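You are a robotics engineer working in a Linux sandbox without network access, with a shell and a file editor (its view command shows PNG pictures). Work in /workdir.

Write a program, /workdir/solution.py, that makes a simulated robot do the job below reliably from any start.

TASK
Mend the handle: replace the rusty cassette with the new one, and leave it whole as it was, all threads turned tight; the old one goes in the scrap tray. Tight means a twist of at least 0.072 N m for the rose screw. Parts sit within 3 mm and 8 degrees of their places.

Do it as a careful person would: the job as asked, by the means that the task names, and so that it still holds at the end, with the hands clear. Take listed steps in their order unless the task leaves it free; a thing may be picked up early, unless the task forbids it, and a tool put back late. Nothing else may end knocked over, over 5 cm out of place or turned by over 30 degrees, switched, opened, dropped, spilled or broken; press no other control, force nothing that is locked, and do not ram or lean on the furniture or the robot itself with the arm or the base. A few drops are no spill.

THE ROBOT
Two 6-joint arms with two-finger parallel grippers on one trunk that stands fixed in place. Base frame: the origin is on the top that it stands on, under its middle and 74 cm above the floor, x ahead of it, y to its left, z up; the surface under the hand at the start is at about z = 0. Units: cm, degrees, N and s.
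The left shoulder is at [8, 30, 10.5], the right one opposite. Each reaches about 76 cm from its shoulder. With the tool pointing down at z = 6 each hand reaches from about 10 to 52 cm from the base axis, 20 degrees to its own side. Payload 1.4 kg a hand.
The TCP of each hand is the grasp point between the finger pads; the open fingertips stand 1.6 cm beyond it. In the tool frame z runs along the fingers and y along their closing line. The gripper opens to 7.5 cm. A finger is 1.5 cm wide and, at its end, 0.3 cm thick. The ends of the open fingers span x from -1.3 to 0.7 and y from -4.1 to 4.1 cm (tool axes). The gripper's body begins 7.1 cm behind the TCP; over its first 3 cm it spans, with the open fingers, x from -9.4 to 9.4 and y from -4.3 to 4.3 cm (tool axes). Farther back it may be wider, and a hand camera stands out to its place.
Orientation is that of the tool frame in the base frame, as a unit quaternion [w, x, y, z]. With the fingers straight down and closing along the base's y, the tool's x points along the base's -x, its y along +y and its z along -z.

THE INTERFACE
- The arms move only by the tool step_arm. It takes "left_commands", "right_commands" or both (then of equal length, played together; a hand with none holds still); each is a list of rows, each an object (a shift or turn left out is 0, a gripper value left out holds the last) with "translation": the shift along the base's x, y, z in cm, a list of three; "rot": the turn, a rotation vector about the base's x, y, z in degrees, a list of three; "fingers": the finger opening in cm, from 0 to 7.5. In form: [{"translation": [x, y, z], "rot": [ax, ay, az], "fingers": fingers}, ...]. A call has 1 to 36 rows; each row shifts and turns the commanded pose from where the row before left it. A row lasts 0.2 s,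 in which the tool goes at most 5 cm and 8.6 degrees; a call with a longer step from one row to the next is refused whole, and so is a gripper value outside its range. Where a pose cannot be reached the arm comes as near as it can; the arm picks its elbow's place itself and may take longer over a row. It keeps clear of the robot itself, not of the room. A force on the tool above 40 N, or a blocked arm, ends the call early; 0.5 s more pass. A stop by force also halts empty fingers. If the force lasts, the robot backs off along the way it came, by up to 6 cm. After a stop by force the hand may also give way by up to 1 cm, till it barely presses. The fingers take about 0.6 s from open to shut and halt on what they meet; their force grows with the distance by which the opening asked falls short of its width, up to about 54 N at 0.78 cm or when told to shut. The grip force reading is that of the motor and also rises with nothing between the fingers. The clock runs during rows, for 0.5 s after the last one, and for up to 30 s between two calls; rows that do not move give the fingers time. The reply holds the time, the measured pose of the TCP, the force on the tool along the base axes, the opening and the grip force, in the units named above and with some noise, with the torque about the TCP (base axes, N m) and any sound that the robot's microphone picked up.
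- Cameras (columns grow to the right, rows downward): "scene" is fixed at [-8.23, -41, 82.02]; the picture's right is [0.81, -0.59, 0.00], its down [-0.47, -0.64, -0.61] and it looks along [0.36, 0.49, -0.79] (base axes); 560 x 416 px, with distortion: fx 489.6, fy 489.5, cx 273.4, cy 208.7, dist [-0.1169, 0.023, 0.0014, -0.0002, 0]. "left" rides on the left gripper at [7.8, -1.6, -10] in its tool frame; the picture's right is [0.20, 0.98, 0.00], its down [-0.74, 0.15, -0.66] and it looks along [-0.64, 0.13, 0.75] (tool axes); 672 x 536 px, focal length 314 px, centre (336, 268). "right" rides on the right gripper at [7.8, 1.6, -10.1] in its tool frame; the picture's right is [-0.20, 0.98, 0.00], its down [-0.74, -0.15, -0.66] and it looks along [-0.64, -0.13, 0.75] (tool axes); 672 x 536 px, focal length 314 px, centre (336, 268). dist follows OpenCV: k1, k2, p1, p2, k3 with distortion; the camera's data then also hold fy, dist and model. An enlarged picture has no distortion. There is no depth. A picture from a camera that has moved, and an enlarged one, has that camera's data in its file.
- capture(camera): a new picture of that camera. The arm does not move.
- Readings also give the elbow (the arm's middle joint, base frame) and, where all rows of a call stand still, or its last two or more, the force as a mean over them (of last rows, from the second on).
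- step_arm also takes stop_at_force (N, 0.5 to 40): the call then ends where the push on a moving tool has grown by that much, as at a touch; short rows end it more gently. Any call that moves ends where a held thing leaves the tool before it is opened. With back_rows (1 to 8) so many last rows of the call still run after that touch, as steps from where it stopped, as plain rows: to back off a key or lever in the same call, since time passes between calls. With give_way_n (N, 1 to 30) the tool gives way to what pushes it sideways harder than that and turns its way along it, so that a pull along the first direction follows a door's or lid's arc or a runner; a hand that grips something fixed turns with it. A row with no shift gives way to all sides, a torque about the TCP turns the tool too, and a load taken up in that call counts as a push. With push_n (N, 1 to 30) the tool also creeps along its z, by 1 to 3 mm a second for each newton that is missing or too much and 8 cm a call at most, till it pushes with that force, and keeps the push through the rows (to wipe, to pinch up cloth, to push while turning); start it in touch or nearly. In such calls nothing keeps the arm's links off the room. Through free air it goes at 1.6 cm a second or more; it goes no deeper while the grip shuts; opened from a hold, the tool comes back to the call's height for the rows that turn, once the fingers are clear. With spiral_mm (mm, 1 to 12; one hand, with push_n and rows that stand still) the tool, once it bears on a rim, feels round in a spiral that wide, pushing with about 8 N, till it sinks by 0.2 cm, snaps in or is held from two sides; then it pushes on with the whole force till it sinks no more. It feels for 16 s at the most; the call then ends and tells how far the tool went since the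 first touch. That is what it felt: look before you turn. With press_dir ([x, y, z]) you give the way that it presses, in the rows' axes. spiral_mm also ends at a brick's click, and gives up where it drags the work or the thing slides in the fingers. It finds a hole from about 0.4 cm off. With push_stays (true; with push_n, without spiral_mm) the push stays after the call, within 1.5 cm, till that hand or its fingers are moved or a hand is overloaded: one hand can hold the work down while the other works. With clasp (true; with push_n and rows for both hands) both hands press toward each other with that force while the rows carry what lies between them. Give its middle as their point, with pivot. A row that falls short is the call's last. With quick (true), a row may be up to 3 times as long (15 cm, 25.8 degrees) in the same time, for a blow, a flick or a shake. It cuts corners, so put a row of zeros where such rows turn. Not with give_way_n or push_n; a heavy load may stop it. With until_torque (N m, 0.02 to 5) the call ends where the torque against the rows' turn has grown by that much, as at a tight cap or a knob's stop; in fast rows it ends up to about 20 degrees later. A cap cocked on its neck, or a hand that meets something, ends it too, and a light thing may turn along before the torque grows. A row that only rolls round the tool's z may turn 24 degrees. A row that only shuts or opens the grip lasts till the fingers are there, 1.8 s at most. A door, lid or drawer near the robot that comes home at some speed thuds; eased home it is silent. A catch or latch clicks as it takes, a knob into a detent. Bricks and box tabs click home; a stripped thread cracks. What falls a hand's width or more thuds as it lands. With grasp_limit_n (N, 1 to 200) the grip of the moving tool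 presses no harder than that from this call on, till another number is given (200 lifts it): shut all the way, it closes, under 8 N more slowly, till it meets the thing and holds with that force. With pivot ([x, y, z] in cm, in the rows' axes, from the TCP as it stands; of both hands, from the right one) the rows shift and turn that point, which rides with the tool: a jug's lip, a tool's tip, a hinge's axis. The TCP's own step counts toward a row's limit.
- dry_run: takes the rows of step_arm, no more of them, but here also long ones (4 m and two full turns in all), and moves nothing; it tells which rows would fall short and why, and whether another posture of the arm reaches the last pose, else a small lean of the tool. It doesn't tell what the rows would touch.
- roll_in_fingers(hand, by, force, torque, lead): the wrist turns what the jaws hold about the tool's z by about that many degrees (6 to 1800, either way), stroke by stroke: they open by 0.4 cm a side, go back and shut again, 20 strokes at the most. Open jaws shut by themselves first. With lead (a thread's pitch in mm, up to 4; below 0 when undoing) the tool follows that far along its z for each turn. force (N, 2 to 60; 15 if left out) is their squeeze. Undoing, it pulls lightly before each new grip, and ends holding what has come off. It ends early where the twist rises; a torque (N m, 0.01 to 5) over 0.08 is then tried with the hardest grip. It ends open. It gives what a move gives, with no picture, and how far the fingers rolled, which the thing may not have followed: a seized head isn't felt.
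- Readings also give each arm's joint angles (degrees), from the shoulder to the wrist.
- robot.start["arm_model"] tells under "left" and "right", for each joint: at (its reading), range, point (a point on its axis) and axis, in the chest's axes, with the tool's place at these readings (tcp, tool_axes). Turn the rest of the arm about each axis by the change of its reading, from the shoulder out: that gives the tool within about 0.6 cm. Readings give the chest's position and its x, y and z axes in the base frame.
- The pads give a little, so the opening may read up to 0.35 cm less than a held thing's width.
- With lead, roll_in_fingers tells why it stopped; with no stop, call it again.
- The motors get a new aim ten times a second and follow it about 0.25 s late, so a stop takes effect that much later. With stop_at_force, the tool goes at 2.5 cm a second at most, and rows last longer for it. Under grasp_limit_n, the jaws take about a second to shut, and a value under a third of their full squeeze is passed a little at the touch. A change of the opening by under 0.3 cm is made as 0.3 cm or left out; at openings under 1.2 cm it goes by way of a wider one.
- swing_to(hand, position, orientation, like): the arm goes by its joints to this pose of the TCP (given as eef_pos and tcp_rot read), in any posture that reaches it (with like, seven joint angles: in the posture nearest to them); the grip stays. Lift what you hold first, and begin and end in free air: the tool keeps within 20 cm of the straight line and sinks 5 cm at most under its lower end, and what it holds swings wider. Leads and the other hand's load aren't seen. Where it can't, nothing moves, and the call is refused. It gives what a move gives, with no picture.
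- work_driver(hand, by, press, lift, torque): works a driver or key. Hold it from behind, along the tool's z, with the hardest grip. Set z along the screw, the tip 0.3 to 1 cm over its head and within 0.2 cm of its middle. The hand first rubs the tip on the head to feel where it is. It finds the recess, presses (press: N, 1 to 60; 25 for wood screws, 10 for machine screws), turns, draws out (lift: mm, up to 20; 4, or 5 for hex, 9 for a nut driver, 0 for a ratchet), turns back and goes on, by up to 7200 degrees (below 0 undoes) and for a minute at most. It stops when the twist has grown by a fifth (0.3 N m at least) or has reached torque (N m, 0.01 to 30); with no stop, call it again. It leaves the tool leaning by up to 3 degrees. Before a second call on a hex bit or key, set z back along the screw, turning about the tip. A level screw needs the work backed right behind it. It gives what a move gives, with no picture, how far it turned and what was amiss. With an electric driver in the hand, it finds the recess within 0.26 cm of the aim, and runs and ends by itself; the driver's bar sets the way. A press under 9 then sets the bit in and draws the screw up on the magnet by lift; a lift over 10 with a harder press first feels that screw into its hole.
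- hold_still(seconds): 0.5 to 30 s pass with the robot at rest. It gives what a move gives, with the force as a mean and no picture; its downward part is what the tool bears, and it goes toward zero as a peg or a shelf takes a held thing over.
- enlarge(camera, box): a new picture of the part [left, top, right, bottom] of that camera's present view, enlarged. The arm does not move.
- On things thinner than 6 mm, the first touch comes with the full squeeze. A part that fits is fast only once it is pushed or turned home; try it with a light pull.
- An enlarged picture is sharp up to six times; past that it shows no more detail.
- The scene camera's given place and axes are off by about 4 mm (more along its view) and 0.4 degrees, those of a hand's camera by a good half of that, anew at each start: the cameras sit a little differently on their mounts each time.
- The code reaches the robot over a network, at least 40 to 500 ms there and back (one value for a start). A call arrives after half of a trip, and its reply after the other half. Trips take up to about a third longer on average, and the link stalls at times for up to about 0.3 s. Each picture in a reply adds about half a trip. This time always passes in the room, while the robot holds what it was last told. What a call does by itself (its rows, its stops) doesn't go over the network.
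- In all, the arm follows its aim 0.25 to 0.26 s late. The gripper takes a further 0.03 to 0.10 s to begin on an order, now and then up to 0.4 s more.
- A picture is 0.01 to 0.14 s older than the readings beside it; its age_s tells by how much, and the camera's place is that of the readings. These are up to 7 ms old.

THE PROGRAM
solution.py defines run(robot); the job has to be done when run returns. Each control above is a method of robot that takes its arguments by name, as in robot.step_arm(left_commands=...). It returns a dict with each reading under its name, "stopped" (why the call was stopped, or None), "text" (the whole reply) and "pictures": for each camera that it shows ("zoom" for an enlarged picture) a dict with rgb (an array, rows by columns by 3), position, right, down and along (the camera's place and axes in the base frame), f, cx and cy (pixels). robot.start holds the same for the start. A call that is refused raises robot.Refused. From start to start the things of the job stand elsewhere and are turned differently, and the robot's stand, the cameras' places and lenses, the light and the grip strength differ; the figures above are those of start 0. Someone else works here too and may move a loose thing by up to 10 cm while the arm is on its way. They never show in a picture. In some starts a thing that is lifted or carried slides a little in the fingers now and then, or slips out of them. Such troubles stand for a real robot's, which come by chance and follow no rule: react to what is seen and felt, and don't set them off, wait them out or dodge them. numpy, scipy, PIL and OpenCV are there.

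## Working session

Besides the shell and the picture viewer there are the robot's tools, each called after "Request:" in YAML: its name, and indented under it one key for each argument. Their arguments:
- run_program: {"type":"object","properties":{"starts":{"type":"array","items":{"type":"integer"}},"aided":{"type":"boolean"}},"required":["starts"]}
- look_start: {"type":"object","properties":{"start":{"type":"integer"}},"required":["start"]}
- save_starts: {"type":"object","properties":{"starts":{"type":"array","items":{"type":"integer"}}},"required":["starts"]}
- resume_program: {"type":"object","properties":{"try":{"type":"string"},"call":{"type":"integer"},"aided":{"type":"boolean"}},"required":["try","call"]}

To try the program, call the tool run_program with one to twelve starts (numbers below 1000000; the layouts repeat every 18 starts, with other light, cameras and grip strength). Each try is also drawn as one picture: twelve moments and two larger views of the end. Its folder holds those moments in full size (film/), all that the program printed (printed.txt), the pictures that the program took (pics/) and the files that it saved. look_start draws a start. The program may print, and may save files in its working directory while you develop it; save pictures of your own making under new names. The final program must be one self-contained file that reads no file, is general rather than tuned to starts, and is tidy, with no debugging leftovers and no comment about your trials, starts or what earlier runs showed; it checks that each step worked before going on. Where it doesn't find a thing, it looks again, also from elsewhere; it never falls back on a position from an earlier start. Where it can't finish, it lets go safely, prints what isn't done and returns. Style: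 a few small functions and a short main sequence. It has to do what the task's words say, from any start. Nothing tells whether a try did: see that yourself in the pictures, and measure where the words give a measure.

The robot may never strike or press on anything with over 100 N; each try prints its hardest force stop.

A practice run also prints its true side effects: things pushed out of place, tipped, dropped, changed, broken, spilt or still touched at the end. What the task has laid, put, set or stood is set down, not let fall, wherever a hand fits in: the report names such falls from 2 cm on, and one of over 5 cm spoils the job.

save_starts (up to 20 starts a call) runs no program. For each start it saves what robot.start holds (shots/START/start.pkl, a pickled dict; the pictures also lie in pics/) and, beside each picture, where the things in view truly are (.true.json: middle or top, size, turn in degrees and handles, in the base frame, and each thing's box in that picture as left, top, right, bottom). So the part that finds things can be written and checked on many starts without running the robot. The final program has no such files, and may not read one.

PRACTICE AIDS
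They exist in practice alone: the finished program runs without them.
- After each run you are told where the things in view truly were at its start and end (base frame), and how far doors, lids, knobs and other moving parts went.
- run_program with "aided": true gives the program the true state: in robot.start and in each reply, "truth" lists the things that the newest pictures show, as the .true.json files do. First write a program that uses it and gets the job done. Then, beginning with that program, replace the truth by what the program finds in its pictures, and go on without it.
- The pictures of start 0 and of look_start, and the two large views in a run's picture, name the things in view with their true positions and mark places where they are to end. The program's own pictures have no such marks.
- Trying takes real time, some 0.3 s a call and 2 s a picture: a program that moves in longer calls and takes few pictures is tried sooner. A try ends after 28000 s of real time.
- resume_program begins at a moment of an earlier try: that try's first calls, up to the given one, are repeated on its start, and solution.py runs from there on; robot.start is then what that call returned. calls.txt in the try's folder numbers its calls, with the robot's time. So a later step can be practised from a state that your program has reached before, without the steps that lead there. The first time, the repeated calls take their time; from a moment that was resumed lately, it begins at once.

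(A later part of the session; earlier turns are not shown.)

```bash
cd /workdir && sed -n 165,235p src/4_job.py; cat src/dev.py src/dev_end.py x2.py
```

```text
        """What stands in the way of a hand that moves the part."""
        pole = (pose(-self.origin), 0, 0, 0, 0, 5.5, 99)
        walls = [] if self.tray.T is None else [(self.tray.T, *box, .1, self.tray.height) for box in (
            (-6, 6, 5, 5), (-6, 6, -5, -5), (6, 6, -5, 5), (-6, -6, -5, 5))]
        return FIXED + [pole] + walls + [other.solid() for other in self.others(part)]

    def parking(self, part):
        """The free places on the door at which the part can be left."""
        if part is self.lever:
            places = spots([(-5.6, -7.6), (5.6, -7.6)], .8, [0])
        elif part is self.plate:
            places = corners()
        else:
            places = spots([(4, 7), (-4, 7), (0, 11.8)], DOOR_TOP, range(0, 360, 30))
        body = part.band(-9, 0, .4)
        for room in (5, 2, 0):  # for the hand that takes the new cassette
            solids = [(other.T, *other.box, other.radius + room * (other is self.new), 99)
                      for other in self.others(part) if not on_spindle(other.T)]
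            if free := [place for place in places if clear(apply(place, body), solids, .5)]:
                return free
        raise Failed("there is no room for it")

    def cost(self, hand, tool):
        """The effort of a pose of the tool, which is more where it was tried in vain."""
        return hand.effort(tool) + 6 * sum(norm((tool - tried)[:3, 3]) < 1 and norm(tool[:, 0] - tried[:, 0]) < .4
                                           for tried in self.tried)

    def usable(self, hand, part, T, G, spare=1):
        """Whether the hand, with the grasp G, can take the part up from T or leave it there."""
        tool = T @ G
        farther = pose(spare * np.r_[unit(tool[:2, 3] - hand.base[:2]), 0]) @ tool
        lift = TRAVEL - tool[2, 3] if part is self.plate else way_out(T)
        return (clear(apply(tool, hand_points(2 * part.radius + PLAY_OPEN)), self.solids(part), .3 * spare)
                and hand.reaches(tool) and hand.reaches(raised(farther, lift)))

    def plans(self, part, T, places):
        """The hands and grasps that can take a part from T to one of the places, the easiest first."""
        for lean in (0, 7, 14, 21):
            ways = [(hand, grasp(part, yaw, lean)) for hand in self.hands for yaw in part.yaws]
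            for hand, G in sorted(ways, key=lambda way: self.cost(way[0], T @ way[1]) + min(
                    way[0].effort(place @ way[1]) for place in places)):
                if self.usable(hand, part, T, G) and any(self.usable(hand, part, place, G) for place in places):
                    yield hand, G

    def stops(self, part, places):
        """The places, and then spots on the door from which a new grip takes the part to one of them."""
        yield places
        for spot in self.parking(part):
            if next(self.plans(part, spot, places), None):
                yield [spot]

    def choose_grasp(self, part, places):
        for goals in self.stops(part, places):
            for way in self.plans(part, part.T, goals):
                return way
        raise Failed("no hand can take it where it has to go")

    def choose_place(self, part, places):
        G = inv(self.held)
        for goals in chain(self.stops(part, places), [self.parking(part)]):
            for place in sorted(goals, key=lambda place: self.cost(self.hand, place @ G)):
                if self.usable(self.hand, part, place, G, spare=0):
                    return place
        raise Failed("the hand cannot put it down anywhere")

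    # ---- moving parts

    def bring(self, part, places):
        """Takes the part to one of the places(), through whatever happens to it on the way."""
        self.tried, laid = [], False
        for _ in range(10):
import pickle, copy, time
np.set_printoptions(precision=2, suppress=True, linewidth=200)
import builtins
def print(*a, **k):
    if "OFFLINE" in globals(): return builtins.print(*a, **k)
    with open("log.txt", "a") as f: builtins.print(*a, **k, file=f)
    if a and str(a[0]).startswith(("The ", "Not done", "RESULT")): builtins.print(*a, **k)
DUMPS = [0]
TRUTH = {}
def dump(name, hand, view, **more):
    DUMPS[0] += 1
    v = dict(view.__dict__); v["log"] = cv2.imencode(".png", np.rint(np.exp(view.log) - 8).clip(0, 255).astype(np.uint8))[1]
    v = {k: x for k, x in v.items() if k in ("T", "f", "centre", "size", "log", "mount")}
    pickle.dump(dict(view=v, tool=hand.tool, side=hand.side, width=hand.width, origin=hand.origin, error=hand.error, truth=TRUTH.get("now"), **more), open(f"d{DUMPS[0]:03d}_{name}.pkl", "wb"))
class Spy:
    def __init__(s, robot): s.r = robot; s.start = pickle.load(open(f'/workdir/runs/{RESUME[0]}/start.pkl', 'rb')) if RESUME else robot.start; pickle.dump(dict(s.start), open('start.pkl', 'wb')); s.Refused = robot.Refused; s.n = 0; TRUTH["start"] = robot.start.get("truth")
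    def __getattr__(s, name):
        def call(**k):
            r = getattr(s.r, name)(**k); s.n += 1
            if "truth" in r and r.get("pictures"): TRUTH["now"] = r["truth"]; TRUTH.setdefault("last", {t["name"]: t for t in TRUTH["start"] or []}).update({t["name"]: t for t in r["truth"]})
            if r.get("heard"): print("   HEARD", r["heard"], "at", r.get("time_s"))
            if "time_s" in r: TRUTH["t"] = r["time_s"]
            TRUTH["n"] = s.n
            return r
        return call
def true_things(word):
    return [(t["centre"], t["yaw"], t.get("tilt")) for t in TRUTH.get("now") or [] if word in t["name"] and "centre" in t]
STATE = {}
NAMES = {"lever": "door lever", "cover": "rose cover", "plate": "rose plate", "tray": "scrap tray"}
def spindle():
    c = [t for t in TRUTH["start"] if t["name"] == "rose cover"][0]["centre"]
    return np.array([c[0], c[1], 0])
def true_pose(name, truth=None):
    for t in truth or TRUTH.get("now") or []:
        if t["name"] == NAMES.get(name, name) and "centre" in t:
            T = flat(*(np.r_[t["centre"][:2], t["foot_top_z"][0]] - spindle()), t["yaw"] + (0 if name == "tray" else 90))
            return T @ pose([0, -4.93, 0]) if name == "lever" else T
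RESUME = None   # (run folder, step)
def _checkpoints():
    depth, count = [0], [0]
    def wrap_(f):
        def g(job, *a, **k):
            if depth[0]: return f(job, *a, **k)
            count[0] += 1
            if RESUME and count[0] == 1:
                wides = {h.side: h.wide for h in job.hands}
                s = pickle.load(open(f"/workdir/runs/{RESUME[0]}/step{RESUME[1]:02d}.pkl", "rb"))
                for h, d in zip(job.hands, s["hands"]): h.__dict__.update(d)
                for p, T in zip(job.parts + [job.tray], s["parts"]): p.T = T
                job.__dict__.update(s["job"]); job.hand = None if s["hand"] is None else job.hands[s["hand"]]
                TRUTH.update(s["truth"]); job.robot.n = TRUTH["n"]
                for h in job.hands: h.wide = wides[h.side]
            if RESUME and count[0] < RESUME[1]: return
            pickle.dump(dict(hands=[{k: v for k, v in h.__dict__.items() if k not in ("robot", "reply")} | {"wide": None} for h in job.hands], parts=[p.T for p in job.parts + [job.tray]], truth=TRUTH,
                job={k: v for k, v in job.__dict__.items() if k in ("origin", "held")}, hand=None if job.hand is None else job.hands.index(job.hand)), open(f"step{count[0]:02d}.pkl", "wb"))
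            print(f"=== STEP {count[0]} {f.__name__} after call {TRUTH.get('n')} t {TRUTH.get('t')}")
            depth[0] += 1
            try: return f(job, *a, **k)
            finally: depth[0] -= 1
        return g
    for n in ("survey", "find", "bring", "undo", "tighten", "stands"): setattr(Job, n, wrap_(getattr(Job, n)))
def report(job, part, view, T, found):
    true = true_pose(part.name) if TRUTH.get("start") else None
    dump("wide" if T is None else "held" if job.held is not None and part is not job.tray else "locate", job.hand, view, part=part.name, T=T, found=found, true=true)
    if T is None: return
    show = lambda A: None if A is None else f"{A[:3, 3]} {yaw_of(A):.0f}"
    print("   see", part.name, show(T), "->", None if found is None else f"{(found - T)[:3, 3]} {rotvec(found[:3, :3] @ T[:3, :3].T).round(1)}", np.round(getattr(part, "share", 0), 2),
          "| err", None if found is None or true is None else f"{(found - true)[:3, 3].round(1)} {wrap(yaw_of(found) - yaw_of(true), part.period):.0f}", true_things(NAMES.get(part.name, part.name)) if found is None else "")
def screws(hand, note, pic=False):
    if not TRUTH.get("start"): return
    hand.zoom([0, 0, 5.5], 3.5)
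    S = spindle()
    print(f"{note:14s}", [((np.array(t["centre"]) - S).round(2).tolist(), t["tilt"], t["foot_top_z"][0]) + ((t["yaw"],) if "screw" not in t["name"] or pic else ()) for t in TRUTH["now"] if t["name"] in ("rose screw", "rose plate", "new cassette")], hand.force)
_checkpoints()
_run = run
def run(robot):
    try: _run(robot); print("RESULT ended", TRUTH["t"])
    except Failed as e: print("RESULT failed", e, TRUTH["t"])
    except Exception as e:
        import traceback
        print(traceback.format_exc()); print("RESULT CRASH", repr(e)[:100], TRUTH.get("t"))
_m = Job.mount
def mount(job, part):
    _m(job, part)
    if part is job.plate:
        for k in range(3):
            if not all(job.stands(LOOSE_TOP).values()): break
            job.park(part); _m(job, part)
Job.mount = mount
```

```bash
cd /workdir && cat src/2_see.py src/2_shape.py
```

```text
# ---------------------------------------------------------------- pictures

class View:
    """A picture with its camera's pose T; log holds the colours' logarithms."""

    def __init__(self, picture):
        u, _, vt = np.linalg.svd(np.transpose([picture["right"], picture["down"], picture["along"]]))
        self.T = pose(picture["position"], u @ vt)
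        self.f, self.centre = picture["f"], np.array([picture["cx"], picture["cy"]]) - .5
        rgb = np.ascontiguousarray(picture["rgb"])
        if picture.get("dist") is not None:
            K = np.array([[self.f, 0, self.centre[0]], [0, picture["fy"], self.centre[1]], [0, 0, 1]])
            rgb = cv2.undistort(rgb, K, np.array(picture["dist"], float))
        self.size = np.array(rgb.shape[1::-1])
        self.log = np.log(rgb.astype(np.float32) + 8)

    def project(self, points, camera=None):
        c = apply(inv(self.T if camera is None else camera), points)
        return self.centre + self.f * c[..., :2] / np.maximum(c[..., 2:], .5)

    def rays(self, pixels):
        xy = (np.asarray(pixels, float) - self.centre) / self.f
        return np.concatenate([xy, np.ones_like(xy[..., :1])], -1)

    def hit(self, pixels, z, camera=None):
        """Where the pixels' rays meet the plane at height z."""
        T = self.T if camera is None else camera
        rays = self.rays(pixels) @ T[:3, :3].T
        return T[:3, 3] + rays * (z - T[2, 3]) / rays[..., 2:]

    def shows(self, pixels, margin=3):
        return np.all((pixels > margin) & (pixels < self.size - 1 - margin), axis=-1)

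    def scale(self, point):
        """Pixels a cm at the point."""
        return self.f / max(apply(inv(self.T), point)[2], 1)

    def blurred(self, sigma):
        return cv2.GaussianBlur(self.log, (0, 0), sigma)


def sample(image, pixels):
    return np.concatenate([cv2.remap(image, rows, None, cv2.INTER_LINEAR, borderMode=cv2.BORDER_REPLICATE)
                           for rows in np.array_split(pixels.astype(np.float32), len(pixels) // 30000 + 1)])


def placed(points, places):
    """The points at each of the places (x, y, z, yaw)."""
    turned = (points[:, 0] + 1j * points[:, 1]) * np.exp(1j * np.radians(places[:, 3:]))
    return np.stack([turned.real, turned.imag, 0 * turned.real + points[:, 2]], -1) + places[:, None, :3]


def mean_at(view, image, points, places, unseen):
    """For each place, the image's mean over the points."""
    pixels = view.project(placed(points, places))
    return np.where(view.shows(pixels), sample(image, pixels), unseen).mean(1)


def match_door(view, places):
    """The place that best shows a white slab with a dark brown handle on it and none round it."""
    image = view.blurred(1)
    pale, light = image[..., 2] - image[..., 0], image[..., 1]
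    bright = light > np.percentile(light, 60) - .7
    wood, white = np.percentile(pale[bright], [20, 97])
    slab = np.clip((pale - wood) / (white - wood) * 3 - 1, 0, 1).astype(np.float32) * bright
    brown = (~bright & (pale < (wood + white) / 2)).astype(np.float32)
    table = (1 - slab) * np.where(bright, 1, .5).astype(np.float32)
    points = grid(np.arange(-8, 8.1, 2), np.linspace(-7, 16, 12), [DOOR_TOP])
    within = outside(points, -7, 7, -6, 15) == 0
    handle = np.r_[grid([-1.5, 0, 1.5], [-1.5, 0, 1.5], [6.1]), grid([0], np.arange(11), [9.8])]
    score = (mean_at(view, slab, points[within], places, .4) + mean_at(view, table, points[~within], places, .5)
             + .7 * mean_at(view, brown, handle, places, .2))
    return flat(*places[score.argmax()])


def door_edges(view, reach):
    """The edges of the door's top, each as (number, two rays through it, its doubt in pixels)."""
    image = view.blurred(.8)
    pixels = view.project(grid(np.linspace(-5, 5, 15), np.linspace(-4, 13, 21), [DOOR_TOP]))
    pixels = pixels[view.shows(pixels)]
    if len(pixels) < 10:
        return []
    colours = sample(image, pixels[None])[0]
    white = np.median(colours[colours[:, 2] >= np.percentile(colours[:, 2], 90) - .2], axis=0)
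    edges = []
    for k in range(4):
        a, b = DOOR[k], DOOR[(k + 1) % 4]
        points = np.linspace(a, b, 100)[2:-2]
        points = points[view.shows(view.project(points), -reach / 2)]
        pixels = view.project(points)
        if len(points) < 12 or norm(pixels[-1] - pixels[0]) < 30:
            continue
        normal = unit(pixels[-1] - pixels[0])[::-1] * [1, -1]
        normal *= np.sign(normal @ (view.project(points[0] + np.cross(b - a, [0, 0, .01])) - pixels[0]))
        face = np.mean((view.project(points - [0, 0, DOOR_TOP]) - pixels) @ normal)
        found = white_edge(view, image, white, pixels[0], pixels[-1], normal, reach, face > 4)
        if found is not None:
            edges.append((k, unit(view.rays(found)), .3 if face < 0 else 3 if face < 5 else .6))
    return edges


def white_edge(view, image, white, start, end, normal, reach, innermost):
    """Two pixels on the straight line near start-end at which the white ends, or None."""
    count = int(norm(end - start) / 3)
    base, offsets, each = np.linspace(start, end, count), np.arange(-reach - 6, reach + 7), np.arange(count)
    pixels = base[:, None] + offsets[:, None] * normal
    profile = sample(image, pixels)
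    drop = -np.gradient(profile[..., 1:].mean(-1), axis=1)
    inner, outer = np.roll(profile, 3, 1), np.roll(profile, -4, 1)
    votes = (np.clip(drop / .03, 0, 1) * view.shows(pixels) * (outer[..., 0] > inner[..., 0] - .8)
             * (abs(inner[..., 2] - inner[..., 0] - white[2] + white[0]) < .13) * (inner[..., 2] > white[2] - .6))
    ends = grid(*[np.arange(2 * reach + 1) + 6] * 2)
    lines = np.rint(np.linspace(ends[:, 0], ends[:, 1], count).T).astype(int)
    score = (votes * (1 + drop))[each, lines].sum(1)
    best, rivals = score.argmax(), score * np.all(ends < ends[score.argmax()] - 3, axis=1)
    if innermost and rivals.max() > score[best] / 2:
        best = rivals.argmax()
    near = lines[best][:, None] + np.arange(-2, 3)
    peak = near[each, drop[each[:, None], near].argmax(1)]
    before, at, after = (drop[each, peak + i] for i in (-1, 0, 1))
    offset = offsets[peak] + (before - after) / 2 / np.minimum(before - 2 * at + after, -1e-6)
    good = (votes[each, peak] > .4) & (at >= before) & (at >= after)
    for tolerance in (1.5, 1, .7, .7):
        if good.sum() < max(10, count / 6):
            return None
        line = np.polyfit(each[good], offset[good], 1)
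        good &= abs(np.polyval(line, each) - offset) < tolerance
    along = each[good].mean() + each[good].std() * np.array([-1, 1])
    return start + np.outer(along / (count - 1), end - start) + np.outer(np.polyval(line, along), normal)


def edge_misfit(camera, edges):
    return np.concatenate([rays @ camera[:3, :3].T @ unit(np.cross(DOOR[k] - camera[:3, 3], DOOR[(k + 1) % 4] - DOOR[k]))
                           * 314 / doubt for k, rays, doubt in edges])


def fingertip(view):
    """The pixel of the near corner of the dark finger in an enlarged picture, or None."""
    red = view.blurred(1.5)[..., 0]
    finger, ground = np.percentile(red, [8, 60])
    labels, _ = ndimage.label(red < .35 * finger + .65 * ground)
    if not labels[-1].any():
        return None
    rows, columns = np.nonzero(labels == np.bincount(labels[-1][labels[-1] > 0]).argmax())
    points = view.hit(np.c_[columns, rows], TIP, view.mount)
    front = points[:, 0].max()
    if not .3 < np.ptp(points[points[:, 0] > front - .4, 1]) < .85:
        return None
    return view.project([front, points[points[:, 0] > front - .06, 1].mean(), TIP], view.mount)


# ---------------------------------------------------------------- shapes

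def ring(radius, z, y=0, count=48):
    a = np.arange(count) * 2 * np.pi / count
    return np.c_[radius * np.cos(a), y + radius * np.sin(a), z + 0 * a]


def drum(*profile):
    return np.concatenate([ring(radius, z) for radius, z in profile])


def square(side, z):
    return apply(flat(0, 0, z, 45), ring(side / 2 ** .5, 0, count=4))


def bar(half, bottom, top, length, bevel):
    return np.r_[grid([-half, half], [0, length - bevel], [bottom + bevel, top - bevel]),
                 grid([bevel - half, half - bevel], [0, length - bevel], [bottom, top]),
                 grid([bevel - half, half - bevel], [length], [bottom + bevel, top - bevel])]


def along(loops, step=.1):
    """Points at even steps along closed lines, and the line's direction at each."""
    points, directions = [], []
    for loop in loops:
        sides = np.roll(loop, -1, 0) - loop
        ends = np.cumsum(norm(sides, axis=1))
        at = np.arange(step / 2, ends[-1], step)
        side = np.searchsorted(ends, at)
        directions.append(unit(sides[side]))
        points.append(loop[side] + sides[side] - (ends[side] - at)[:, None] * directions[-1])
    return np.concatenate(points), np.concatenate(directions)


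def outline(view, T, bodies):
    """The outline of convex bodies at T as the view shows it, in their own frame."""
    pixels = [view.project(apply(T, body)).astype(np.float32) for body in bodies]
    hulls = [cv2.convexHull(each, returnPoints=False).ravel() for each in pixels]
    parts = []
    for body, hull in zip(bodies, hulls):
        points, directions = along([body[hull]])
        free = [all(cv2.pointPolygonTest(each[other], tuple(pixel), True) < 1 for each, other in zip(pixels, hulls))
                for pixel in view.project(apply(T, points))]
        parts.append((points[free], directions[free]))
    return tuple(map(np.concatenate, zip(*parts)))


def slopes(view, sigma):
    """The colours' gradients as complex numbers, in units of the picture's grain."""
    down_, right = np.gradient(view.blurred(sigma), axis=(0, 1))
    slope = right + 1j * down_
    return slope / (3 * np.median(norm(slope[::4, ::4], axis=-1)) + .003)


def sample_complex(image, pixels):
    return sample(image.real, pixels) + 1j * sample(image.imag, pixels)


def normals(view, points, directions):
    return unit(view.project(points + .01 * directions) - view.project(points)) @ [1j, -1]


def on_edges(view, T, lines, places, blur):
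    """For each of the places in the frame T, how well the lines run along edges there, up to 1."""
    slope = slopes(view, 1.5)
    field = ndimage.gaussian_filter((slope ** 2).sum(-1) / (norm(slope, axis=-1) ** 2 + 1), blur)
    points, ahead = (apply(T, placed(each, places)) for each in (lines[0], lines[0] + lines[1]))
    pixels = view.project(points)
    score = (sample_complex(field, pixels) / normals(view, points, ahead - points) ** 2).real
    return (score * view.shows(pixels)).mean(1)


def peaks(places, score, apart, least):
    """Up to three of the places that score best and lie apart, as poses."""
    for _ in range(3):
        if score.max() > least:
            best = places[score.argmax()]
            peaks.score = score.max()  #DEV
            yield flat(*best)
            score = np.where(norm(places[:, :2] - best[:2], axis=1) < apart, -1, score)


def matches(view, T, lines, places, blur, least=-1):
    """The poses near T at which the lines run best along edges."""
    score = on_edges(view, T, lines, places, blur * view.scale(T[:3, 3]))
    return (T @ place for place in peaks(places, score, .25, least))


def nearest_edges(view, slope, points, directions, reach):
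    """For each point of a line: whether an edge runs near it, its pixel, and the way to its brighter side."""
    normal, offsets = normals(view, points, directions), np.arange(-reach - 1, reach + 2)
    across = np.c_[normal.real, normal.imag]
    pixels = view.project(points)[:, None] + offsets[:, None] * across[:, None]
    turned = sample_complex(slope, pixels) / normal[:, None, None]
    strength, sideways = norm(turned.real, axis=-1), norm(turned.imag, axis=-1)
    crests = ((strength >= np.roll(strength, 1, 1)) & (strength >= np.roll(strength, -1, 1)) & (strength > .7)
              & (sideways < .5 * strength) & (abs(offsets) <= reach) & view.shows(pixels))
    each, peak = np.arange(len(points)), np.argmax(crests * np.log1p(strength) / (1 + (offsets / reach) ** 2), 1)
    before, at, after = (strength[each, peak + i] for i in (-1, 0, 1))
    shift = np.clip((before - after) / 2 / np.minimum(before - 2 * at + after, -1e-6), -1, 1)
    brighter = np.sign(turned.real[each, peak].sum(-1))
    return crests[each, peak], pixels[each, peak] + shift[:, None] * across, brighter[:, None] * across


def fit_edges(view, T, lines_at, doubt):
    """Fits a pose near T, and how far light bleeds over edges. Gives it and the share of the lines seen."""
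    slope, x, doubt = slopes(view, 1.2), np.zeros(7), np.r_[doubt, 1]
    for reach in (8, 5, 3, 2):
        now = T @ nudge(x)
        points, directions = lines_at(now)
        seen, edge, across = nearest_edges(view, slope, apply(now, points), directions @ now[:3, :3].T, reach)

        def misfit(x):
            return ((view.project(apply(T @ nudge(x), points)) - edge) * across).sum(1)[seen] - x[6]

        for _ in range(2):
            weight = 1 / (1 + (3 * misfit(x) / reach) ** 2)
            x = least_squares(lambda x: np.r_[weight * misfit(x) / 2.5, x / doubt], x, method="lm", ftol=1e-3).x
    fit_edges.x = x  #DEV
    return T @ nudge(x), np.sum(abs(misfit(x)) < 1.5) / len(points)


@dataclass(eq=False)
class Part:
    """A thing whose frame T lies at the middle of its underside, and has no yaw when it is mounted."""
    name: str
    colours: tuple          # the least and most logarithms of red and blue over green, and of green over the picture's
    radius: float
    height: float
    seat: float = 0         # the height of its underside when mounted
    tip: float = 0          # the fingertips' height over its underside when it is held
    box: tuple = (0, 0, 0, 0)   # seen from above, it reaches its radius beyond this rectangle
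    bodies: tuple = ()      # convex clouds of points
    marks: tuple = ()       # closed lines on its top
    period: int = 180       # it is the same after this turn
    turns: tuple = (0,)     # the yaws at which it is sought
    yaws: tuple = tuple(range(-180, 180, 15))   # from where it can be gripped
    snaps: bool = False     # it is a push fit
    T: np.ndarray = None

    def mounted(self):
        return [flat(0, 0, self.seat, yaw) for yaw in range(0, 360, self.period)]

    def solid(self):
        return (self.T, *self.box, self.radius, self.T[2, 3] + max(self.height, 1.7))

    def band(self, low, high, step):
        """Points at its top's height that lie between low and high beyond its outline."""
        x0, x1, y0, y1 = np.add(self.box, np.array([-1, 1, -1, 1]) * (self.radius + high))
        points = grid(*(np.linspace(a, b, int((b - a) / step) + 2) for a, b in ((x0, x1), (y0, y1))), [self.height])
        beyond = outside(points, *self.box) - self.radius
        return points[(beyond >= low) & (beyond <= high + .01)]

    def lines(self, view, T, marks=None):
        lines = [outline(view, T, self.bodies)] + [along([mark]) for mark in self.marks[:marks]]
        return tuple(map(np.concatenate, zip(*lines)))

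    def measure(self, view, T, reach, turn):
        """Its pose by its edges, at most reach and turn from T, or None."""
        shifts, doubt = np.linspace(-reach, reach, 2 * int(reach / .12) + 1), np.array([.5, .5, .4, 4, 4, 6])
        lines, fits = [each[::3] for each in self.lines(view, T, marks=1 if turn > 15 else None)], []
        for T in matches(view, T, lines, grid(shifts, shifts, [0], range(-12, 13, 2) if any(self.box) else [0]), .08):
            if len(self.marks) > 1:
                T = fit_edges(view, T, lambda T: self.lines(view, T, marks=1), doubt * [1, 1, 1, 1, 1, .01])[0]
                T = next(matches(view, T, along(self.marks[1:]), grid([0], [0], [0], range(-turn, turn + 1, 2)), .03))
            fits.append(fit_edges(view, T, lambda T: self.lines(view, T), doubt))
            if fits[-1][1] > .8:
                break
        T, share = max(fits, key=lambda fit: fit[1])
        self.share, self.last = share, T  #DEV
        return T if share > .45 else None

    def alike(self, view):
        """How like the part's colour each pixel is, up to 1."""
        image = view.blurred(.8)
        colours = np.dstack([image[..., [0, 2]] - image[..., 1:2], image[..., 1] - np.percentile(image[..., 1], 60)])
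        return np.exp(-norm((colours - np.clip(colours, *self.colours)) / [.1, .1, .2], axis=-1) ** 2).astype(np.float32)

    def likely(self, view, places):
        """The places at which the picture looks like the part, the best first."""
        alike, step = self.alike(view), 1.6 if self.box[0] else .8
        places = places[view.shows(view.project(places[:, :3])) & (unit(view.T[:3, 3] - places[:, :3])[:, 2] > .55)]
        within = mean_at(view, alike, self.band(-9, -.3, step), places, .3) if len(places) else np.zeros(0)
        places, within = places[within > .4], within[within > .4]
        if not len(places):
            return []
        score = within - mean_at(view, alike, self.band(.8, 1.9, step), places, .1)
        if not any(self.box):
            score += on_edges(view, np.eye(4), along([ring(self.radius, self.height)], .4), places, 2)
        return list(peaks(places, score, 2, .35))


class Tray(Part):
    def mounted(self):
        return []

    def measure(self, view, T, reach, turn):
        """Its pose by the ground over which its colour is seen both at the floor and at the rim, or None."""
        ground = grid(*[np.arange(-10, 10, .2)] * 2, [0], [0]) + [*T[:2, 3], 0, 0]
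        covered = mean_at(view, self.alike(view), grid([0], [0], [0, self.height]), ground, 0) > .75
        covered = ndimage.binary_opening(covered.reshape(100, 100), iterations=2).ravel()
        if covered.sum() < 1200:
            return None
        centre, sides, yaw = cv2.minAreaRect(ground[covered, :2].astype(np.float32))
        self.share = sides  #DEV
        if abs(np.sort(sides) - [10, 12]).max() < 2.5:
            return flat(*centre, 0, yaw + 90 * (sides[1] > sides[0]))


def screw_head(view, T):
    """Where the top of a screw's head truly is that should be at T; not a number if none is seen."""
    places = grid(np.arange(-1.8, 1.8, .025), np.arange(-.5, .5, .025), [0], [0])
    found = matches(view, T, along([ring(.29, 0), ring(.36, 0)], .06), places, .015, .4)
    return next(found, T * np.nan)[:3, 3]


def handle_parts():
    brown = (.25, -1.5, -3), (.65, -.5, -1.05)
    cassette = dict(radius=2.44, height=1, seat=3.5, tip=.25, bodies=(drum((2.44, 0), (2.44, 1)),),
                    marks=(ring(2.44, 1), square(.86, 1), *(ring(.3, 1, y) for y in SCREWS)))
    corners = grid([-5.3, 5.3], [-4.3, 4.3], [0])
    return [
        Part("lever", brown, 1, 4, 6.1, 2, (0, 0, 0, 10), period=360, turns=range(0, 360, 10), yaws=(-90, 90), snaps=True,
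             bodies=(drum((1.2, 0), (1.2, .3)), drum((1, 0), (1, 3.88), (.85, 4.03)), bar(.85, 2.85, 3.82, 11, .2))),
        Part("cover", brown, 2.84, 2.6, 3.5, .9, period=360, snaps=True,
             bodies=(drum((2.83, 0), (2.85, 2.25), (2.7, 2.6)),), marks=(ring(.68, 2.6),)),
        Part("plate", ((-.1, -.2, -.8), (.15, .1, -.15)), 2.5, .8, 4.5, .3,
             yaws=(*range(-45, 46, 15), *range(135, 226, 15)),
             bodies=(drum((2.5, 0), (2.5, .8)),), marks=(ring(2.5, .8), square(.86, .8))),
        Part("rusty cassette", ((.5, -1.2, -1.5), (1, -.5, -.2)), **cassette),
        Part("new cassette", ((-2, .15, -1.5), (-.25, 1, .5)), **cassette),
        Tray("tray", ((.9, -1.3, -3), (2.5, .3, 1)), .7, 2.2, box=(-5.3, 5.3, -4.3, 4.3), turns=range(0, 180, 10),
             bodies=(np.concatenate([corner + drum((.7, 0), (.7, 2.2)) for corner in corners]),))]


def on_spindle(T):
    return norm(T[:2, 3]) < .6


def resting(part, origin, yaw=0):
    """The places (x, y, z, yaw) on the table and the door at which a part may lie."""
    step = .8 if any(part.box) else .35
    places = grid(np.arange(4, 58, step), np.arange(-54, 46, step), [0], np.add(part.turns, yaw)) - np.r_[origin, 0]
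    places[outside(places, -7, 7, -6, 15) == 0, 2] = DOOR_TOP
    return places
```

Request:
run_program:
  starts: [14,3]
  aided: true

```text
start 14: the program ran to its end; ended at 1191 s after 772 calls; force stops 0; side effects: none; picture: runs/032_start14/film.png
truly, at the start (base frame, cm): new cassette middle [28.7, -20.9, 0.5], turned 159.0 degrees; rose cover middle [33.0, -7.5, 4.8], turned -90.0 degrees; door lever middle [33.0, -2.6, 8.1], turned -90.0 degrees; handle scrap top [45.5, 25.9, 0.4], turned -67.0 degrees; scrap tray middle [45.5, 25.9, 1.1], turned -67.0 degrees; cross screwdriver middle [31.9, 19.5, 1.5], turned -93.0 degrees; door handle leaflet middle [67.8, 1.9, 13.3], turned -96.0 degrees
truly, at the end (base frame, cm): rose cover middle [33.0, -7.5, 4.8], turned -97.0 degrees; door lever middle [33.0, -2.6, 8.1], turned -90.0 degrees; rusty cassette middle [45.7, 26.1, 0.9], turned -37.0 degrees; handle scrap top [45.5, 25.9, 0.4], turned -67.0 degrees; scrap tray middle [45.5, 25.9, 1.1], turned -67.0 degrees; cross screwdriver middle [31.9, 19.5, 1.5], turned -93.0 degrees; door handle leaflet middle [67.8, 1.9, 13.3], turned -96.0 degrees
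RESULT ended 1191.1

start 3: the program ran to its end; ended at 752 s after 595 calls; force stops 0; side effects: none; picture: runs/032_start3/film.png
truly, at the start (base frame, cm): new cassette middle [31.5, -44.4, 0.5], turned -88.0 degrees; rose cover middle [23.0, -17.5, 4.8], turned -90.0 degrees; door lever middle [23.0, -12.6, 8.1], turned -90.0 degrees; scrap tray middle [31.2, 17.5, 1.1], turned -98.0 degrees; door handle leaflet middle [53.7, -8.4, 13.3], turned -101.0 degrees; cross screwdriver middle [11.0, 10.6, 1.5], turned -94.0 degrees
truly, at the end (base frame, cm): new cassette middle [31.5, -44.4, 0.5], turned -88.0 degrees; rose plate middle [29.4, -23.0, 3.9], turned -135.0 degrees; rose screw middle [30.7, -21.7, 3.3], turned -22.0 degrees; rose screw middle [28.1, -24.3, 3.3], turned -101.0 degrees; rose cover middle [18.5, -10.1, 4.8], turned -60.0 degrees; door lever middle [17.4, -20.2, 2.8], turned -90.0 degrees; rusty cassette middle [30.5, 9.9, 0.9], turned -59.0 degrees; handle scrap top [30.3, 10.0, 0.4], turned -91.0 degrees; scrap tray middle [30.3, 10.0, 1.1], turned -91.0 degrees; cross screwdriver middle [11.0, 10.6, 1.5], turned -94.0 degrees; door handle leaflet middle [56.0, -8.4, 13.3], turned -113.0 degrees
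The rusty cassette: the tray cannot be found.
The rusty cassette: the left hand was stopped on its way.
The rusty cassette: the tray cannot be found.
The rusty cassette: the left hand was stopped on its way.
The rusty cassette: the tray cannot be found.
The rusty cassette: the tray cannot be found.
The rusty cassette: something is in the way down.
The rusty cassette: the tray has moved.
The rusty cassette: the tray has moved.
RESULT failed the rusty cassette could not be moved 752.0
```

```bash
cd /workdir && grep -E "line up|hanging|entered|HEADS|truly|=== STEP|The |stood" runs/032_start14/log.txt | cut -c1-260
```

```text
=== STEP 1 survey after call None t None
=== STEP 2 find after call 21 t 28.5
=== STEP 3 find after call 26 t 31.4
=== STEP 4 bring after call 32 t 38.4
=== STEP 5 bring after call 53 t 64.7
=== STEP 6 undo after call 75 t 91.3
  | back [-0.04 -0.06 -0.07] [0.  0.3 0.4]=== STEP 7 undo after call 129 t 235.6
  | back [ 0.24 -0.02  0.01] [ 0.2 -0.5  0.2]=== STEP 8 bring after call 257 t 473.6
=== STEP 9 bring after call 277 t 498.7
=== STEP 10 bring after call 304 t 538.1
=== STEP 11 bring after call 324 t 566.5
   line up 2.08 [-0.1  0. ] [-0.05 -0.07] -0.8 [ 1.   0.6 -0.9]
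hanging        [([0.0, 0.0, 4.0], 0, 3.5, 90.0), ([0.0, 0.0, 6.9], 0, 6.5, -90.0), ([0.0, 1.9, 6.3], 0, 4.8), ([0.0, -1.8, 6.3], 0, 4.8)] [ 1.   0.6 -0.9]
   line up 2.06 [-0.   0.1] [-0.03  0.03] 0.4 [ 1.   0.6 -1.3]
hanging        [([0.0, 0.0, 4.0], 0, 3.5, 90.0), ([0.0, 0.0, 6.9], 0, 6.5, -91.0), ([0.1, 1.9, 6.2], 0, 4.8), ([0.0, -1.8, 6.2], 0, 4.8)] [ 1.   0.6 -1.3]
   line up 1.98 [-0.08  0.08] [-0.05  0.  ] -0.4 [ 0.3  0.  -0.1]
hanging        [([0.0, 0.0, 4.0], 0, 3.5, 90.0), ([0.0, 0.0, 6.8], 0, 6.4, -90.0), ([0.0, 1.8, 6.2], 0, 4.7), ([0.0, -1.9, 6.2], 0, 4.7)] [ 0.3  0.  -0.1]
   line up 1.93 [0.1  0.03] [ 0.07 -0.07] 0.4 [-0.3 -0.6 -0.8]
hanging        [([0.0, 0.0, 4.0], 0, 3.5, 90.0), ([0.0, 0.0, 6.8], 0, 6.4, -91.0), ([0.0, 1.9, 6.2], 0, 4.7), ([0.0, -1.8, 6.2], 0, 4.7)] [-0.3 -0.6 -0.8]
   line up 0.98 [-0.    0.03] [-0.08 -0.1 ] 1.2 [ 0.9 -0.5 -0.4]
hanging        [([0.0, 0.0, 4.0], 0, 3.5, 90.0), ([0.0, 0.0, 5.8], 1, 5.4, -90.0), ([0.0, 1.8, 5.2], 1, 3.7), ([0.0, -1.9, 5.2], 1, 3.7)] [ 0.9 -0.5 -0.4]
   line up 0.97 [-0.05  0.05] [-0.03 -0.05] -0.4 [-0.4  0.2 -0.6]
hanging        [([0.0, 0.0, 4.0], 0, 3.5, 90.0), ([0.0, 0.0, 5.8], 1, 5.4, -89.0), ([0.0, 1.9, 5.2], 1, 3.7), ([0.1, -1.8, 5.1], 1, 3.7)] [-0.4  0.2 -0.6]
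   entered [-0.03 -0.05  0.42] [array([-0.  ,  0.05,  0.  ]), array([-0.  ,  0.05,  0.  ])] [-1.1 -1.6 -1.7]
entered        [([0.0, 0.0, 4.0], 0, 3.5, 90.0), ([0.0, 0.0, 5.3], 1, 4.8, -89.0), ([0.0, 1.8, 4.7], 0, 3.3), ([0.0, -1.8, 4.7], 0, 3.3)] [-1.1 -1.6 -1.7]
=== STEP 12 stands after call 384 t 620.1
HEADS 6.2 [array([ 0.02, -0.02,  0.  ]), array([-0.  , -0.02,  0.  ])]
truly          [([0.0, 0.0, 4.0], 0, 3.5, 90.0), ([0.0, 0.0, 4.9], 0, 4.5, -90.0), ([0.0, 1.8, 4.7], 0, 3.3, 41.0), ([0.0, -1.8, 4.7], 0, 3.3, 156.0)] [0.4 0.4 0.3]
=== STEP 13 bring after call 388 t 622.9
=== STEP 14 bring after call 408 t 645.7
   line up 2.08 [-0.05 -0.07] [-0.08 -0.05] 0.4 [0.6 1.4 0. ]
hanging        [([0.0, 0.0, 4.0], 0, 3.5, 90.0), ([0.0, 0.0, 6.9], 0, 6.5, -90.0), ([0.0, 1.8, 6.3], 0, 4.8), ([-0.1, -1.8, 6.3], 0, 4.8)] [0.6 1.4 0. ]
   line up 2.13 [0.02 0.  ] [-0.  0.] 0.4 [ 0.1 -1.1 -1.1]
hanging        [([0.0, 0.0, 4.0], 0, 3.5, 90.0), ([0.0, 0.0, 7.0], 0, 6.6, -90.0), ([0.0, 1.8, 6.4], 0, 4.9), ([0.0, -1.8, 6.4], 0, 4.9)] [ 0.1 -1.1 -1.1]
   line up 1.09 [-0.   -0.05] [-0.   -0.02] 0.0 [-0.3 -0.1  0.4]
hanging        [([0.0, 0.0, 4.0], 0, 3.5, 90.0), ([0.0, 0.0, 6.0], 0, 5.5, -90.0), ([0.0, 1.8, 5.3], 0, 3.9), ([0.0, -1.8, 5.3], 0, 3.9)] [-0.3 -0.1  0.4]
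   entered [-0.04  0.01  0.46] [array([-0.03,  0.03,  0.  ]), array([-0.03,  0.03,  0.  ])] [ 0.4 -0.1 -0.8]
entered        [([0.0, 0.0, 4.0], 0, 3.5, 90.0), ([0.0, 0.0, 5.3], 1, 4.9, -90.0), ([0.0, 1.8, 4.7], 0, 3.3), ([0.0, -1.8, 4.7], 0, 3.3)] [ 0.4 -0.1 -0.8]
=== STEP 15 stands after call 446 t 680.9
HEADS 6.2 [array([ 0.02, -0.02,  0.  ]), array([-0.  , -0.02,  0.  ])]
truly          [([0.0, 0.0, 4.0], 0, 3.5, 90.0), ([0.0, 0.0, 4.9], 0, 4.5, -90.0), ([0.0, 1.8, 4.7], 0, 3.3, 42.0), ([0.0, -1.8, 4.7], 0, 3.3, 157.0)] [-0.8 -0.8 -0.3]
=== STEP 16 bring after call 450 t 683.2
=== STEP 17 bring after call 471 t 707.6
   line up 2.1 [-0.05 -0.05] [-0.08 -0.02] 0.4 [ 0.4  0.4 -0.8]
hanging        [([0.0, 0.0, 4.0], 0, 3.5, 90.0), ([0.0, 0.0, 7.0], 0, 6.6, -90.0), ([-0.1, 1.8, 6.3], 0, 4.9), ([-0.1, -1.8, 6.3], 0, 4.9)] [ 0.4  0.4 -0.8]
   line up 2.08 [-0.08 -0.05] [-0.05 -0.05] -0.4 [-0.3 -0.6 -1.5]
hanging        [([0.0, 0.0, 4.0], 0, 3.5, 90.0), ([0.0, 0.0, 7.0], 0, 6.6, -90.0), ([-0.1, 1.7, 6.3], 0, 4.9), ([-0.1, -1.9, 6.3], 0, 4.9)] [-0.3 -0.6 -1.5]
   line up 2.08 [0.02 0.05] [0.02 0.05] 0.0 [-1.1 -0.7 -1.1]
hanging        [([0.0, 0.0, 4.0], 0, 3.5, 90.0), ([0.0, 0.0, 7.0], 0, 6.6, -90.0), ([0.0, 1.8, 6.3], 0, 4.9), ([0.0, -1.8, 6.3], 0, 4.9)] [-1.1 -0.7 -1.1]
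   line up 2.12 [0.02 0.05] [0.02 0.05] 0.0 [-0.3  0.5 -1.3]
hanging        [([0.0, 0.0, 4.0], 0, 3.5, 90.0), ([0.0, 0.0, 7.0], 0, 6.6, -90.0), ([0.0, 1.8, 6.4], 0, 4.9), ([0.0, -1.8, 6.4], 0, 4.9)] [-0.3  0.5 -1.3]
   line up 1.02 [0.05 0.  ] [0.02 0.  ] 0.4 [ 0.4  0.6 -0.5]
hanging        [([0.0, 0.0, 4.0], 0, 3.5, 90.0), ([0.0, 0.0, 5.9], 0, 5.5, -90.0), ([0.0, 1.8, 5.3], 0, 3.8), ([0.0, -1.8, 5.3], 0, 3.8)] [ 0.4  0.6 -0.5]
   entered [-0.05 -0.03  0.66] [array([0.1 , 0.03, 0.  ]), array([0.1, 0.1, 0. ])] [-0.4  0.4  1.6]
entered        [([0.0, 0.0, 4.0], 0, 3.5, 92.0), ([0.0, 0.0, 5.6], 1, 5.1, -90.0), ([0.0, 1.7, 4.9], 3, 3.5), ([0.0, -1.7, 4.9], 1, 3.4)] [-0.4  0.4  1.6]
=== STEP 18 stands after call 523 t 754.0
HEADS 6.2 [array([ 0.02, -0.02,  0.  ]), array([-0.  , -0.02,  0.  ])]
truly          [([0.0, 0.0, 4.0], 0, 3.5, 92.0), ([0.0, 0.0, 4.9], 0, 4.5, -90.0), ([0.0, 1.8, 4.7], 0, 3.3, 61.0), ([0.0, -1.8, 4.7], 0, 3.3, 135.0)] [1.2 0.7 0.8]
=== STEP 19 bring after call 527 t 756.3
=== STEP 20 bring after call 547 t 779.3
   line up 2.01 [-0.05 -0.12] [-0.03 -0.1 ] -0.4 [ 0.8  0.3 -0.9]
hanging        [([0.0, 0.0, 4.0], 0, 3.5, 92.0), ([0.0, 0.0, 6.9], 0, 6.4, -90.0), ([0.0, 1.7, 6.2], 0, 4.7), ([0.0, -1.9, 6.2], 0, 4.8)] [ 0.8  0.3 -0.9]
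   line up 2.01 [0.02 0.  ] [-0.    0.03] 0.4 [-2.2 -1.3 -1. ]
hanging        [([0.0, 0.0, 4.0], 0, 3.5, 92.0), ([0.0, 0.0, 6.9], 0, 6.4, -90.0), ([0.0, 1.8, 6.2], 0, 4.7), ([0.0, -1.8, 6.2], 0, 4.8)] [-2.2 -1.3 -1. ]
   line up 1.0 [-0.03 -0.02] [-0.03  0.  ] 0.0 [-0.1 -0.7 -1.1]
hanging        [([0.0, 0.0, 4.0], 0, 3.5, 92.0), ([0.0, 0.0, 5.8], 0, 5.4, -91.0), ([0.0, 1.8, 5.2], 0, 3.7), ([0.0, -1.8, 5.2], 0, 3.7)] [-0.1 -0.7 -1.1]
   entered [-0.01 -0.01  0.46] [array([0.05, 0.  , 0.  ]), array([0.05, 0.  , 0.  ])] [-0.9  0.1 -0.6]
entered        [([0.0, 0.0, 4.0], 0, 3.5, 92.0), ([0.0, 0.0, 5.3], 1, 4.8, -91.0), ([0.0, 1.8, 4.7], 0, 3.3), ([0.0, -1.8, 4.7], 0, 3.3)] [-0.9  0.1 -0.6]
=== STEP 21 stands after call 584 t 813.2
HEADS 6.2 [array([ 0.02, -0.02,  0.  ]), array([-0.  , -0.02,  0.  ])]
truly          [([0.0, 0.0, 4.0], 0, 3.5, 92.0), ([0.0, 0.0, 4.9], 0, 4.5, -91.0), ([0.0, 1.8, 4.7], 0, 3.3, 61.0), ([0.0, -1.8, 4.7], 0, 3.3, 135.0)] [0.4 0.4 0.4]
=== STEP 22 tighten after call 588 t 815.6
  | back [-0.04 -0.02 -0.06] [ 1.  -0.4  0.5]=== STEP 23 tighten after call 643 t 949.5
  | back [0.09 0.03 0.02] [-0.1 -1.2  0.1]=== STEP 24 stands after call 727 t 1131.3
HEADS 5.7 [array([0.02, 0.  , 0.  ]), array([0.02, 0.  , 0.  ])]
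truly          [([0.0, 0.0, 4.0], 0, 3.5, 92.0), ([0.0, 0.0, 4.9], 0, 4.5, -91.0), ([0.0, 1.8, 4.3], 0, 2.8, 78.0), ([0.0, -1.8, 4.3], 0, 2.8, 149.0)] [-0.1  0.6 -0.2]
=== STEP 25 bring after call 731 t 1134.9
=== STEP 26 bring after call 752 t 1162.5
```

```bash
cd /workdir && awk '/=== STEP 9/,0' runs/032_start3/log.txt | cut -c1-220 | head -120; grep -n "tray" runs/032_start3/log.txt | head -5 | cut -c1-200
```

```text
=== STEP 9 bring after call 222 t 468.0
PLAN rusty cassette left yaw -75 lean 21 468.0 call 222
   door left 3 of 3 1.1 [-0.1   0.03  0.03] [ 0.04  0.05 -0.2 ]
   see rusty cassette [0.  0.  3.5] 0 -> [-0.02  0.03  0.09] [ 0.   0.1 -0.2] 0.86 | err [-0.   0.   0.1] -0 
   lowered [ 0.9 -1.8  0.8] [ 0.03  0.03 -0.06] [ 0.17  0.23 -0.12]
   gripped 4.74 [-0.55  0.73  0.18] [-0.04 -0.12 -0.02]
   lifted 4.74 [ 0.1 -1.1  0. ] [-0.05 -0.14 -0.02]
   to [ 7.61 35.26  0.4 ] 52 yaw -23 492.1 call 235
   door left 3 of 3 6.4 [ 0.17  0.04 -0.07] [ 0.04 -0.15  0.08]
   see tray [ 7.61 35.26  0.  ] 82 -> None [11.45  8.43] | err None [([31.2, 17.5, 1.1], -98.0, 0)]
   door left 3 of 3 0.3 [ 0.01 -0.    0.01] [0.02 0.   0.03]
   door left 3 of 3 0.0 [ 0. -0.  0.] [ 0.   -0.    0.01]
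   door left 3 of 3 0.0 [ 0. -0.  0.] [0.   0.01 0.01]
   door left 3 of 3 0.0 [ 0. -0. -0.] [0.   0.01 0.  ]
   door left 3 of 3 0.1 [ 0. -0.  0.] [0.   0.01 0.  ]
   door left 3 of 3 0.1 [ 0. -0.  0.] [0.   0.01 0.  ]
   door left 3 of 3 0.1 [ 0. -0.  0.] [0.   0.01 0.  ]
   door left 3 of 3 0.1 [-0. -0. -0.] [ 0.  0. -0.]
   door left 3 of 3 0.3 [-0. -0. -0.] [ 0. -0. -0.]
   door left 3 of 3 0.2 [-0.  0. -0.] [ 0. -0. -0.]
   door left 3 of 3 0.3 [-0. -0. -0.] [ 0. -0. -0.]
   door left 3 of 3 0.5 [-0. -0. -0.] [ 0. -0. -0.]
   door left 3 of 3 0.6 [-0.  0. -0.] [ 0.  0. -0.]
   door left 3 of 3 0.5 [0. 0. 0.] [ 0.    0.01 -0.  ]
   door left 2 of 2 2.3 [0.17 0.03 0.1 ] [-0.02 -0.26 -0.03]
   door NOT SEEN left 0
   door NOT SEEN left 0
   door NOT SEEN left 0
   door NOT SEEN left 0
   door NOT SEEN left 0
The rusty cassette: the tray cannot be found.
   to [ 7.61 35.26  0.4 ] 52 yaw -23 532.4 call 302
   stop: stopped in row 22 (left hand): the arm was blocked; the commanded pose is now th [28.49 24.06 10.45]
The rusty cassette: the left hand was stopped on its way.
   to [ 7.61 35.26  0.4 ] 52 yaw -23 540.5 call 305
   door NOT SEEN left 0
   see tray [ 7.61 35.26  0.  ] 82 -> None [11.45  8.43] | err None [([31.2, 17.5, 1.1], -98.0, 0)]
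   door NOT SEEN left 0
   door NOT SEEN left 0
   door NOT SEEN left 0
   door NOT SEEN left 0
   door NOT SEEN left 0
   door NOT SEEN left 0
   door NOT SEEN left 0
   door NOT SEEN left 0
   door NOT SEEN left 0
   door NOT SEEN left 0
   door NOT SEEN left 0
   door NOT SEEN left 0
   door NOT SEEN left 0
   door NOT SEEN left 0
   door NOT SEEN left 0
   door NOT SEEN left 0
   door NOT SEEN left 0
   door NOT SEEN left 0
   door NOT SEEN left 0
   door NOT SEEN left 0
The rusty cassette: the tray cannot be found.
   to [ 7.61 35.26  0.4 ] 52 yaw -23 580.2 call 373
   stop: stopped in row 16 (left hand): the arm was blocked; the commanded pose is now th [30.67 27.82 11.99]
The rusty cassette: the left hand was stopped on its way.
   to [ 7.61 35.26  0.4 ] 52 yaw -23 587.2 call 376
   door NOT SEEN left 0
   see tray [ 7.61 35.26  0.  ] 82 -> None [11.45  8.43] | err None [([31.2, 17.5, 1.1], -98.0, 0)]
   door NOT SEEN left 0
   door NOT SEEN left 0
   door NOT SEEN left 0
   door NOT SEEN left 0
   door NOT SEEN left 0
   door NOT SEEN left 0
   door NOT SEEN left 0
   door NOT SEEN left 0
   door NOT SEEN left 0
   door NOT SEEN left 0
   door NOT SEEN left 0
   door NOT SEEN left 0
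   door NOT SEEN left 0
   door NOT SEEN left 0
   door NOT SEEN left 0
   door NOT SEEN left 0
   door NOT SEEN left 0
   door NOT SEEN left 0
   door NOT SEEN left 0
The rusty cassette: the tray cannot be found.
   to [ 7.61 35.26  0.4 ] 52 yaw -23 625.2 call 442
   door NOT SEEN left 0
   see tray [ 7.61 35.26  0.  ] 82 -> None [11.45  8.43] | err None [([31.2, 17.5, 1.1], -98.0, 0)]
   door NOT SEEN left 0
   door NOT SEEN left 0
   door NOT SEEN left 0
   door NOT SEEN left 0
   door NOT SEEN left 0
   door NOT SEEN left 0
   door NOT SEEN left 0
   door NOT SEEN left 0
   door NOT SEEN left 0
   door NOT SEEN left 0
   door NOT SEEN left 0
   door NOT SEEN left 0
   door NOT SEEN left 0
   door NOT SEEN left 0
   door NOT SEEN left 0
   door NOT SEEN left 0
   door NOT SEEN left 0
   door NOT SEEN left 0
   door NOT SEEN left 0
The rusty cassette: the tray cannot be found.
   to [ 7.61 35.26  0.4 ] 52 yaw -23 669.5 call 509
   door NOT SEEN left 0
   see tray [ 7.61 35.26  0.  ] 82 -> None [11.45  8.43] | err None [([31.2, 17.5, 1.1], -98.0, 0)]
   door NOT SEEN left 0
   door NOT SEEN left 0
   door NOT SEEN left 0
   door NOT SEEN left 0
   door NOT SEEN left 0
   door NOT SEEN left 0
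   door NOT SEEN left 0
   door NOT SEEN left 0
   door NOT SEEN left 0
   door NOT SEEN left 0
16:   see tray [ 6.1 32.5  0. ] 80 -> [1.51 2.76 0.  ] [0.  0.  1.6] [11.45  8.43] | err [-0.6  0.3  0. ] -0 
130:   see tray [ 7.61 35.26  0.  ] 82 -> None [11.45  8.43] | err None [([31.2, 17.5, 1.1], -98.0, 0)]
151:The rusty cassette: the tray cannot be found.
157:   see tray [ 7.61 35.26  0.  ] 82 -> None [11.45  8.43] | err None [([31.2, 17.5, 1.1], -98.0, 0)]
178:The rusty cassette: the tray cannot be found.
```

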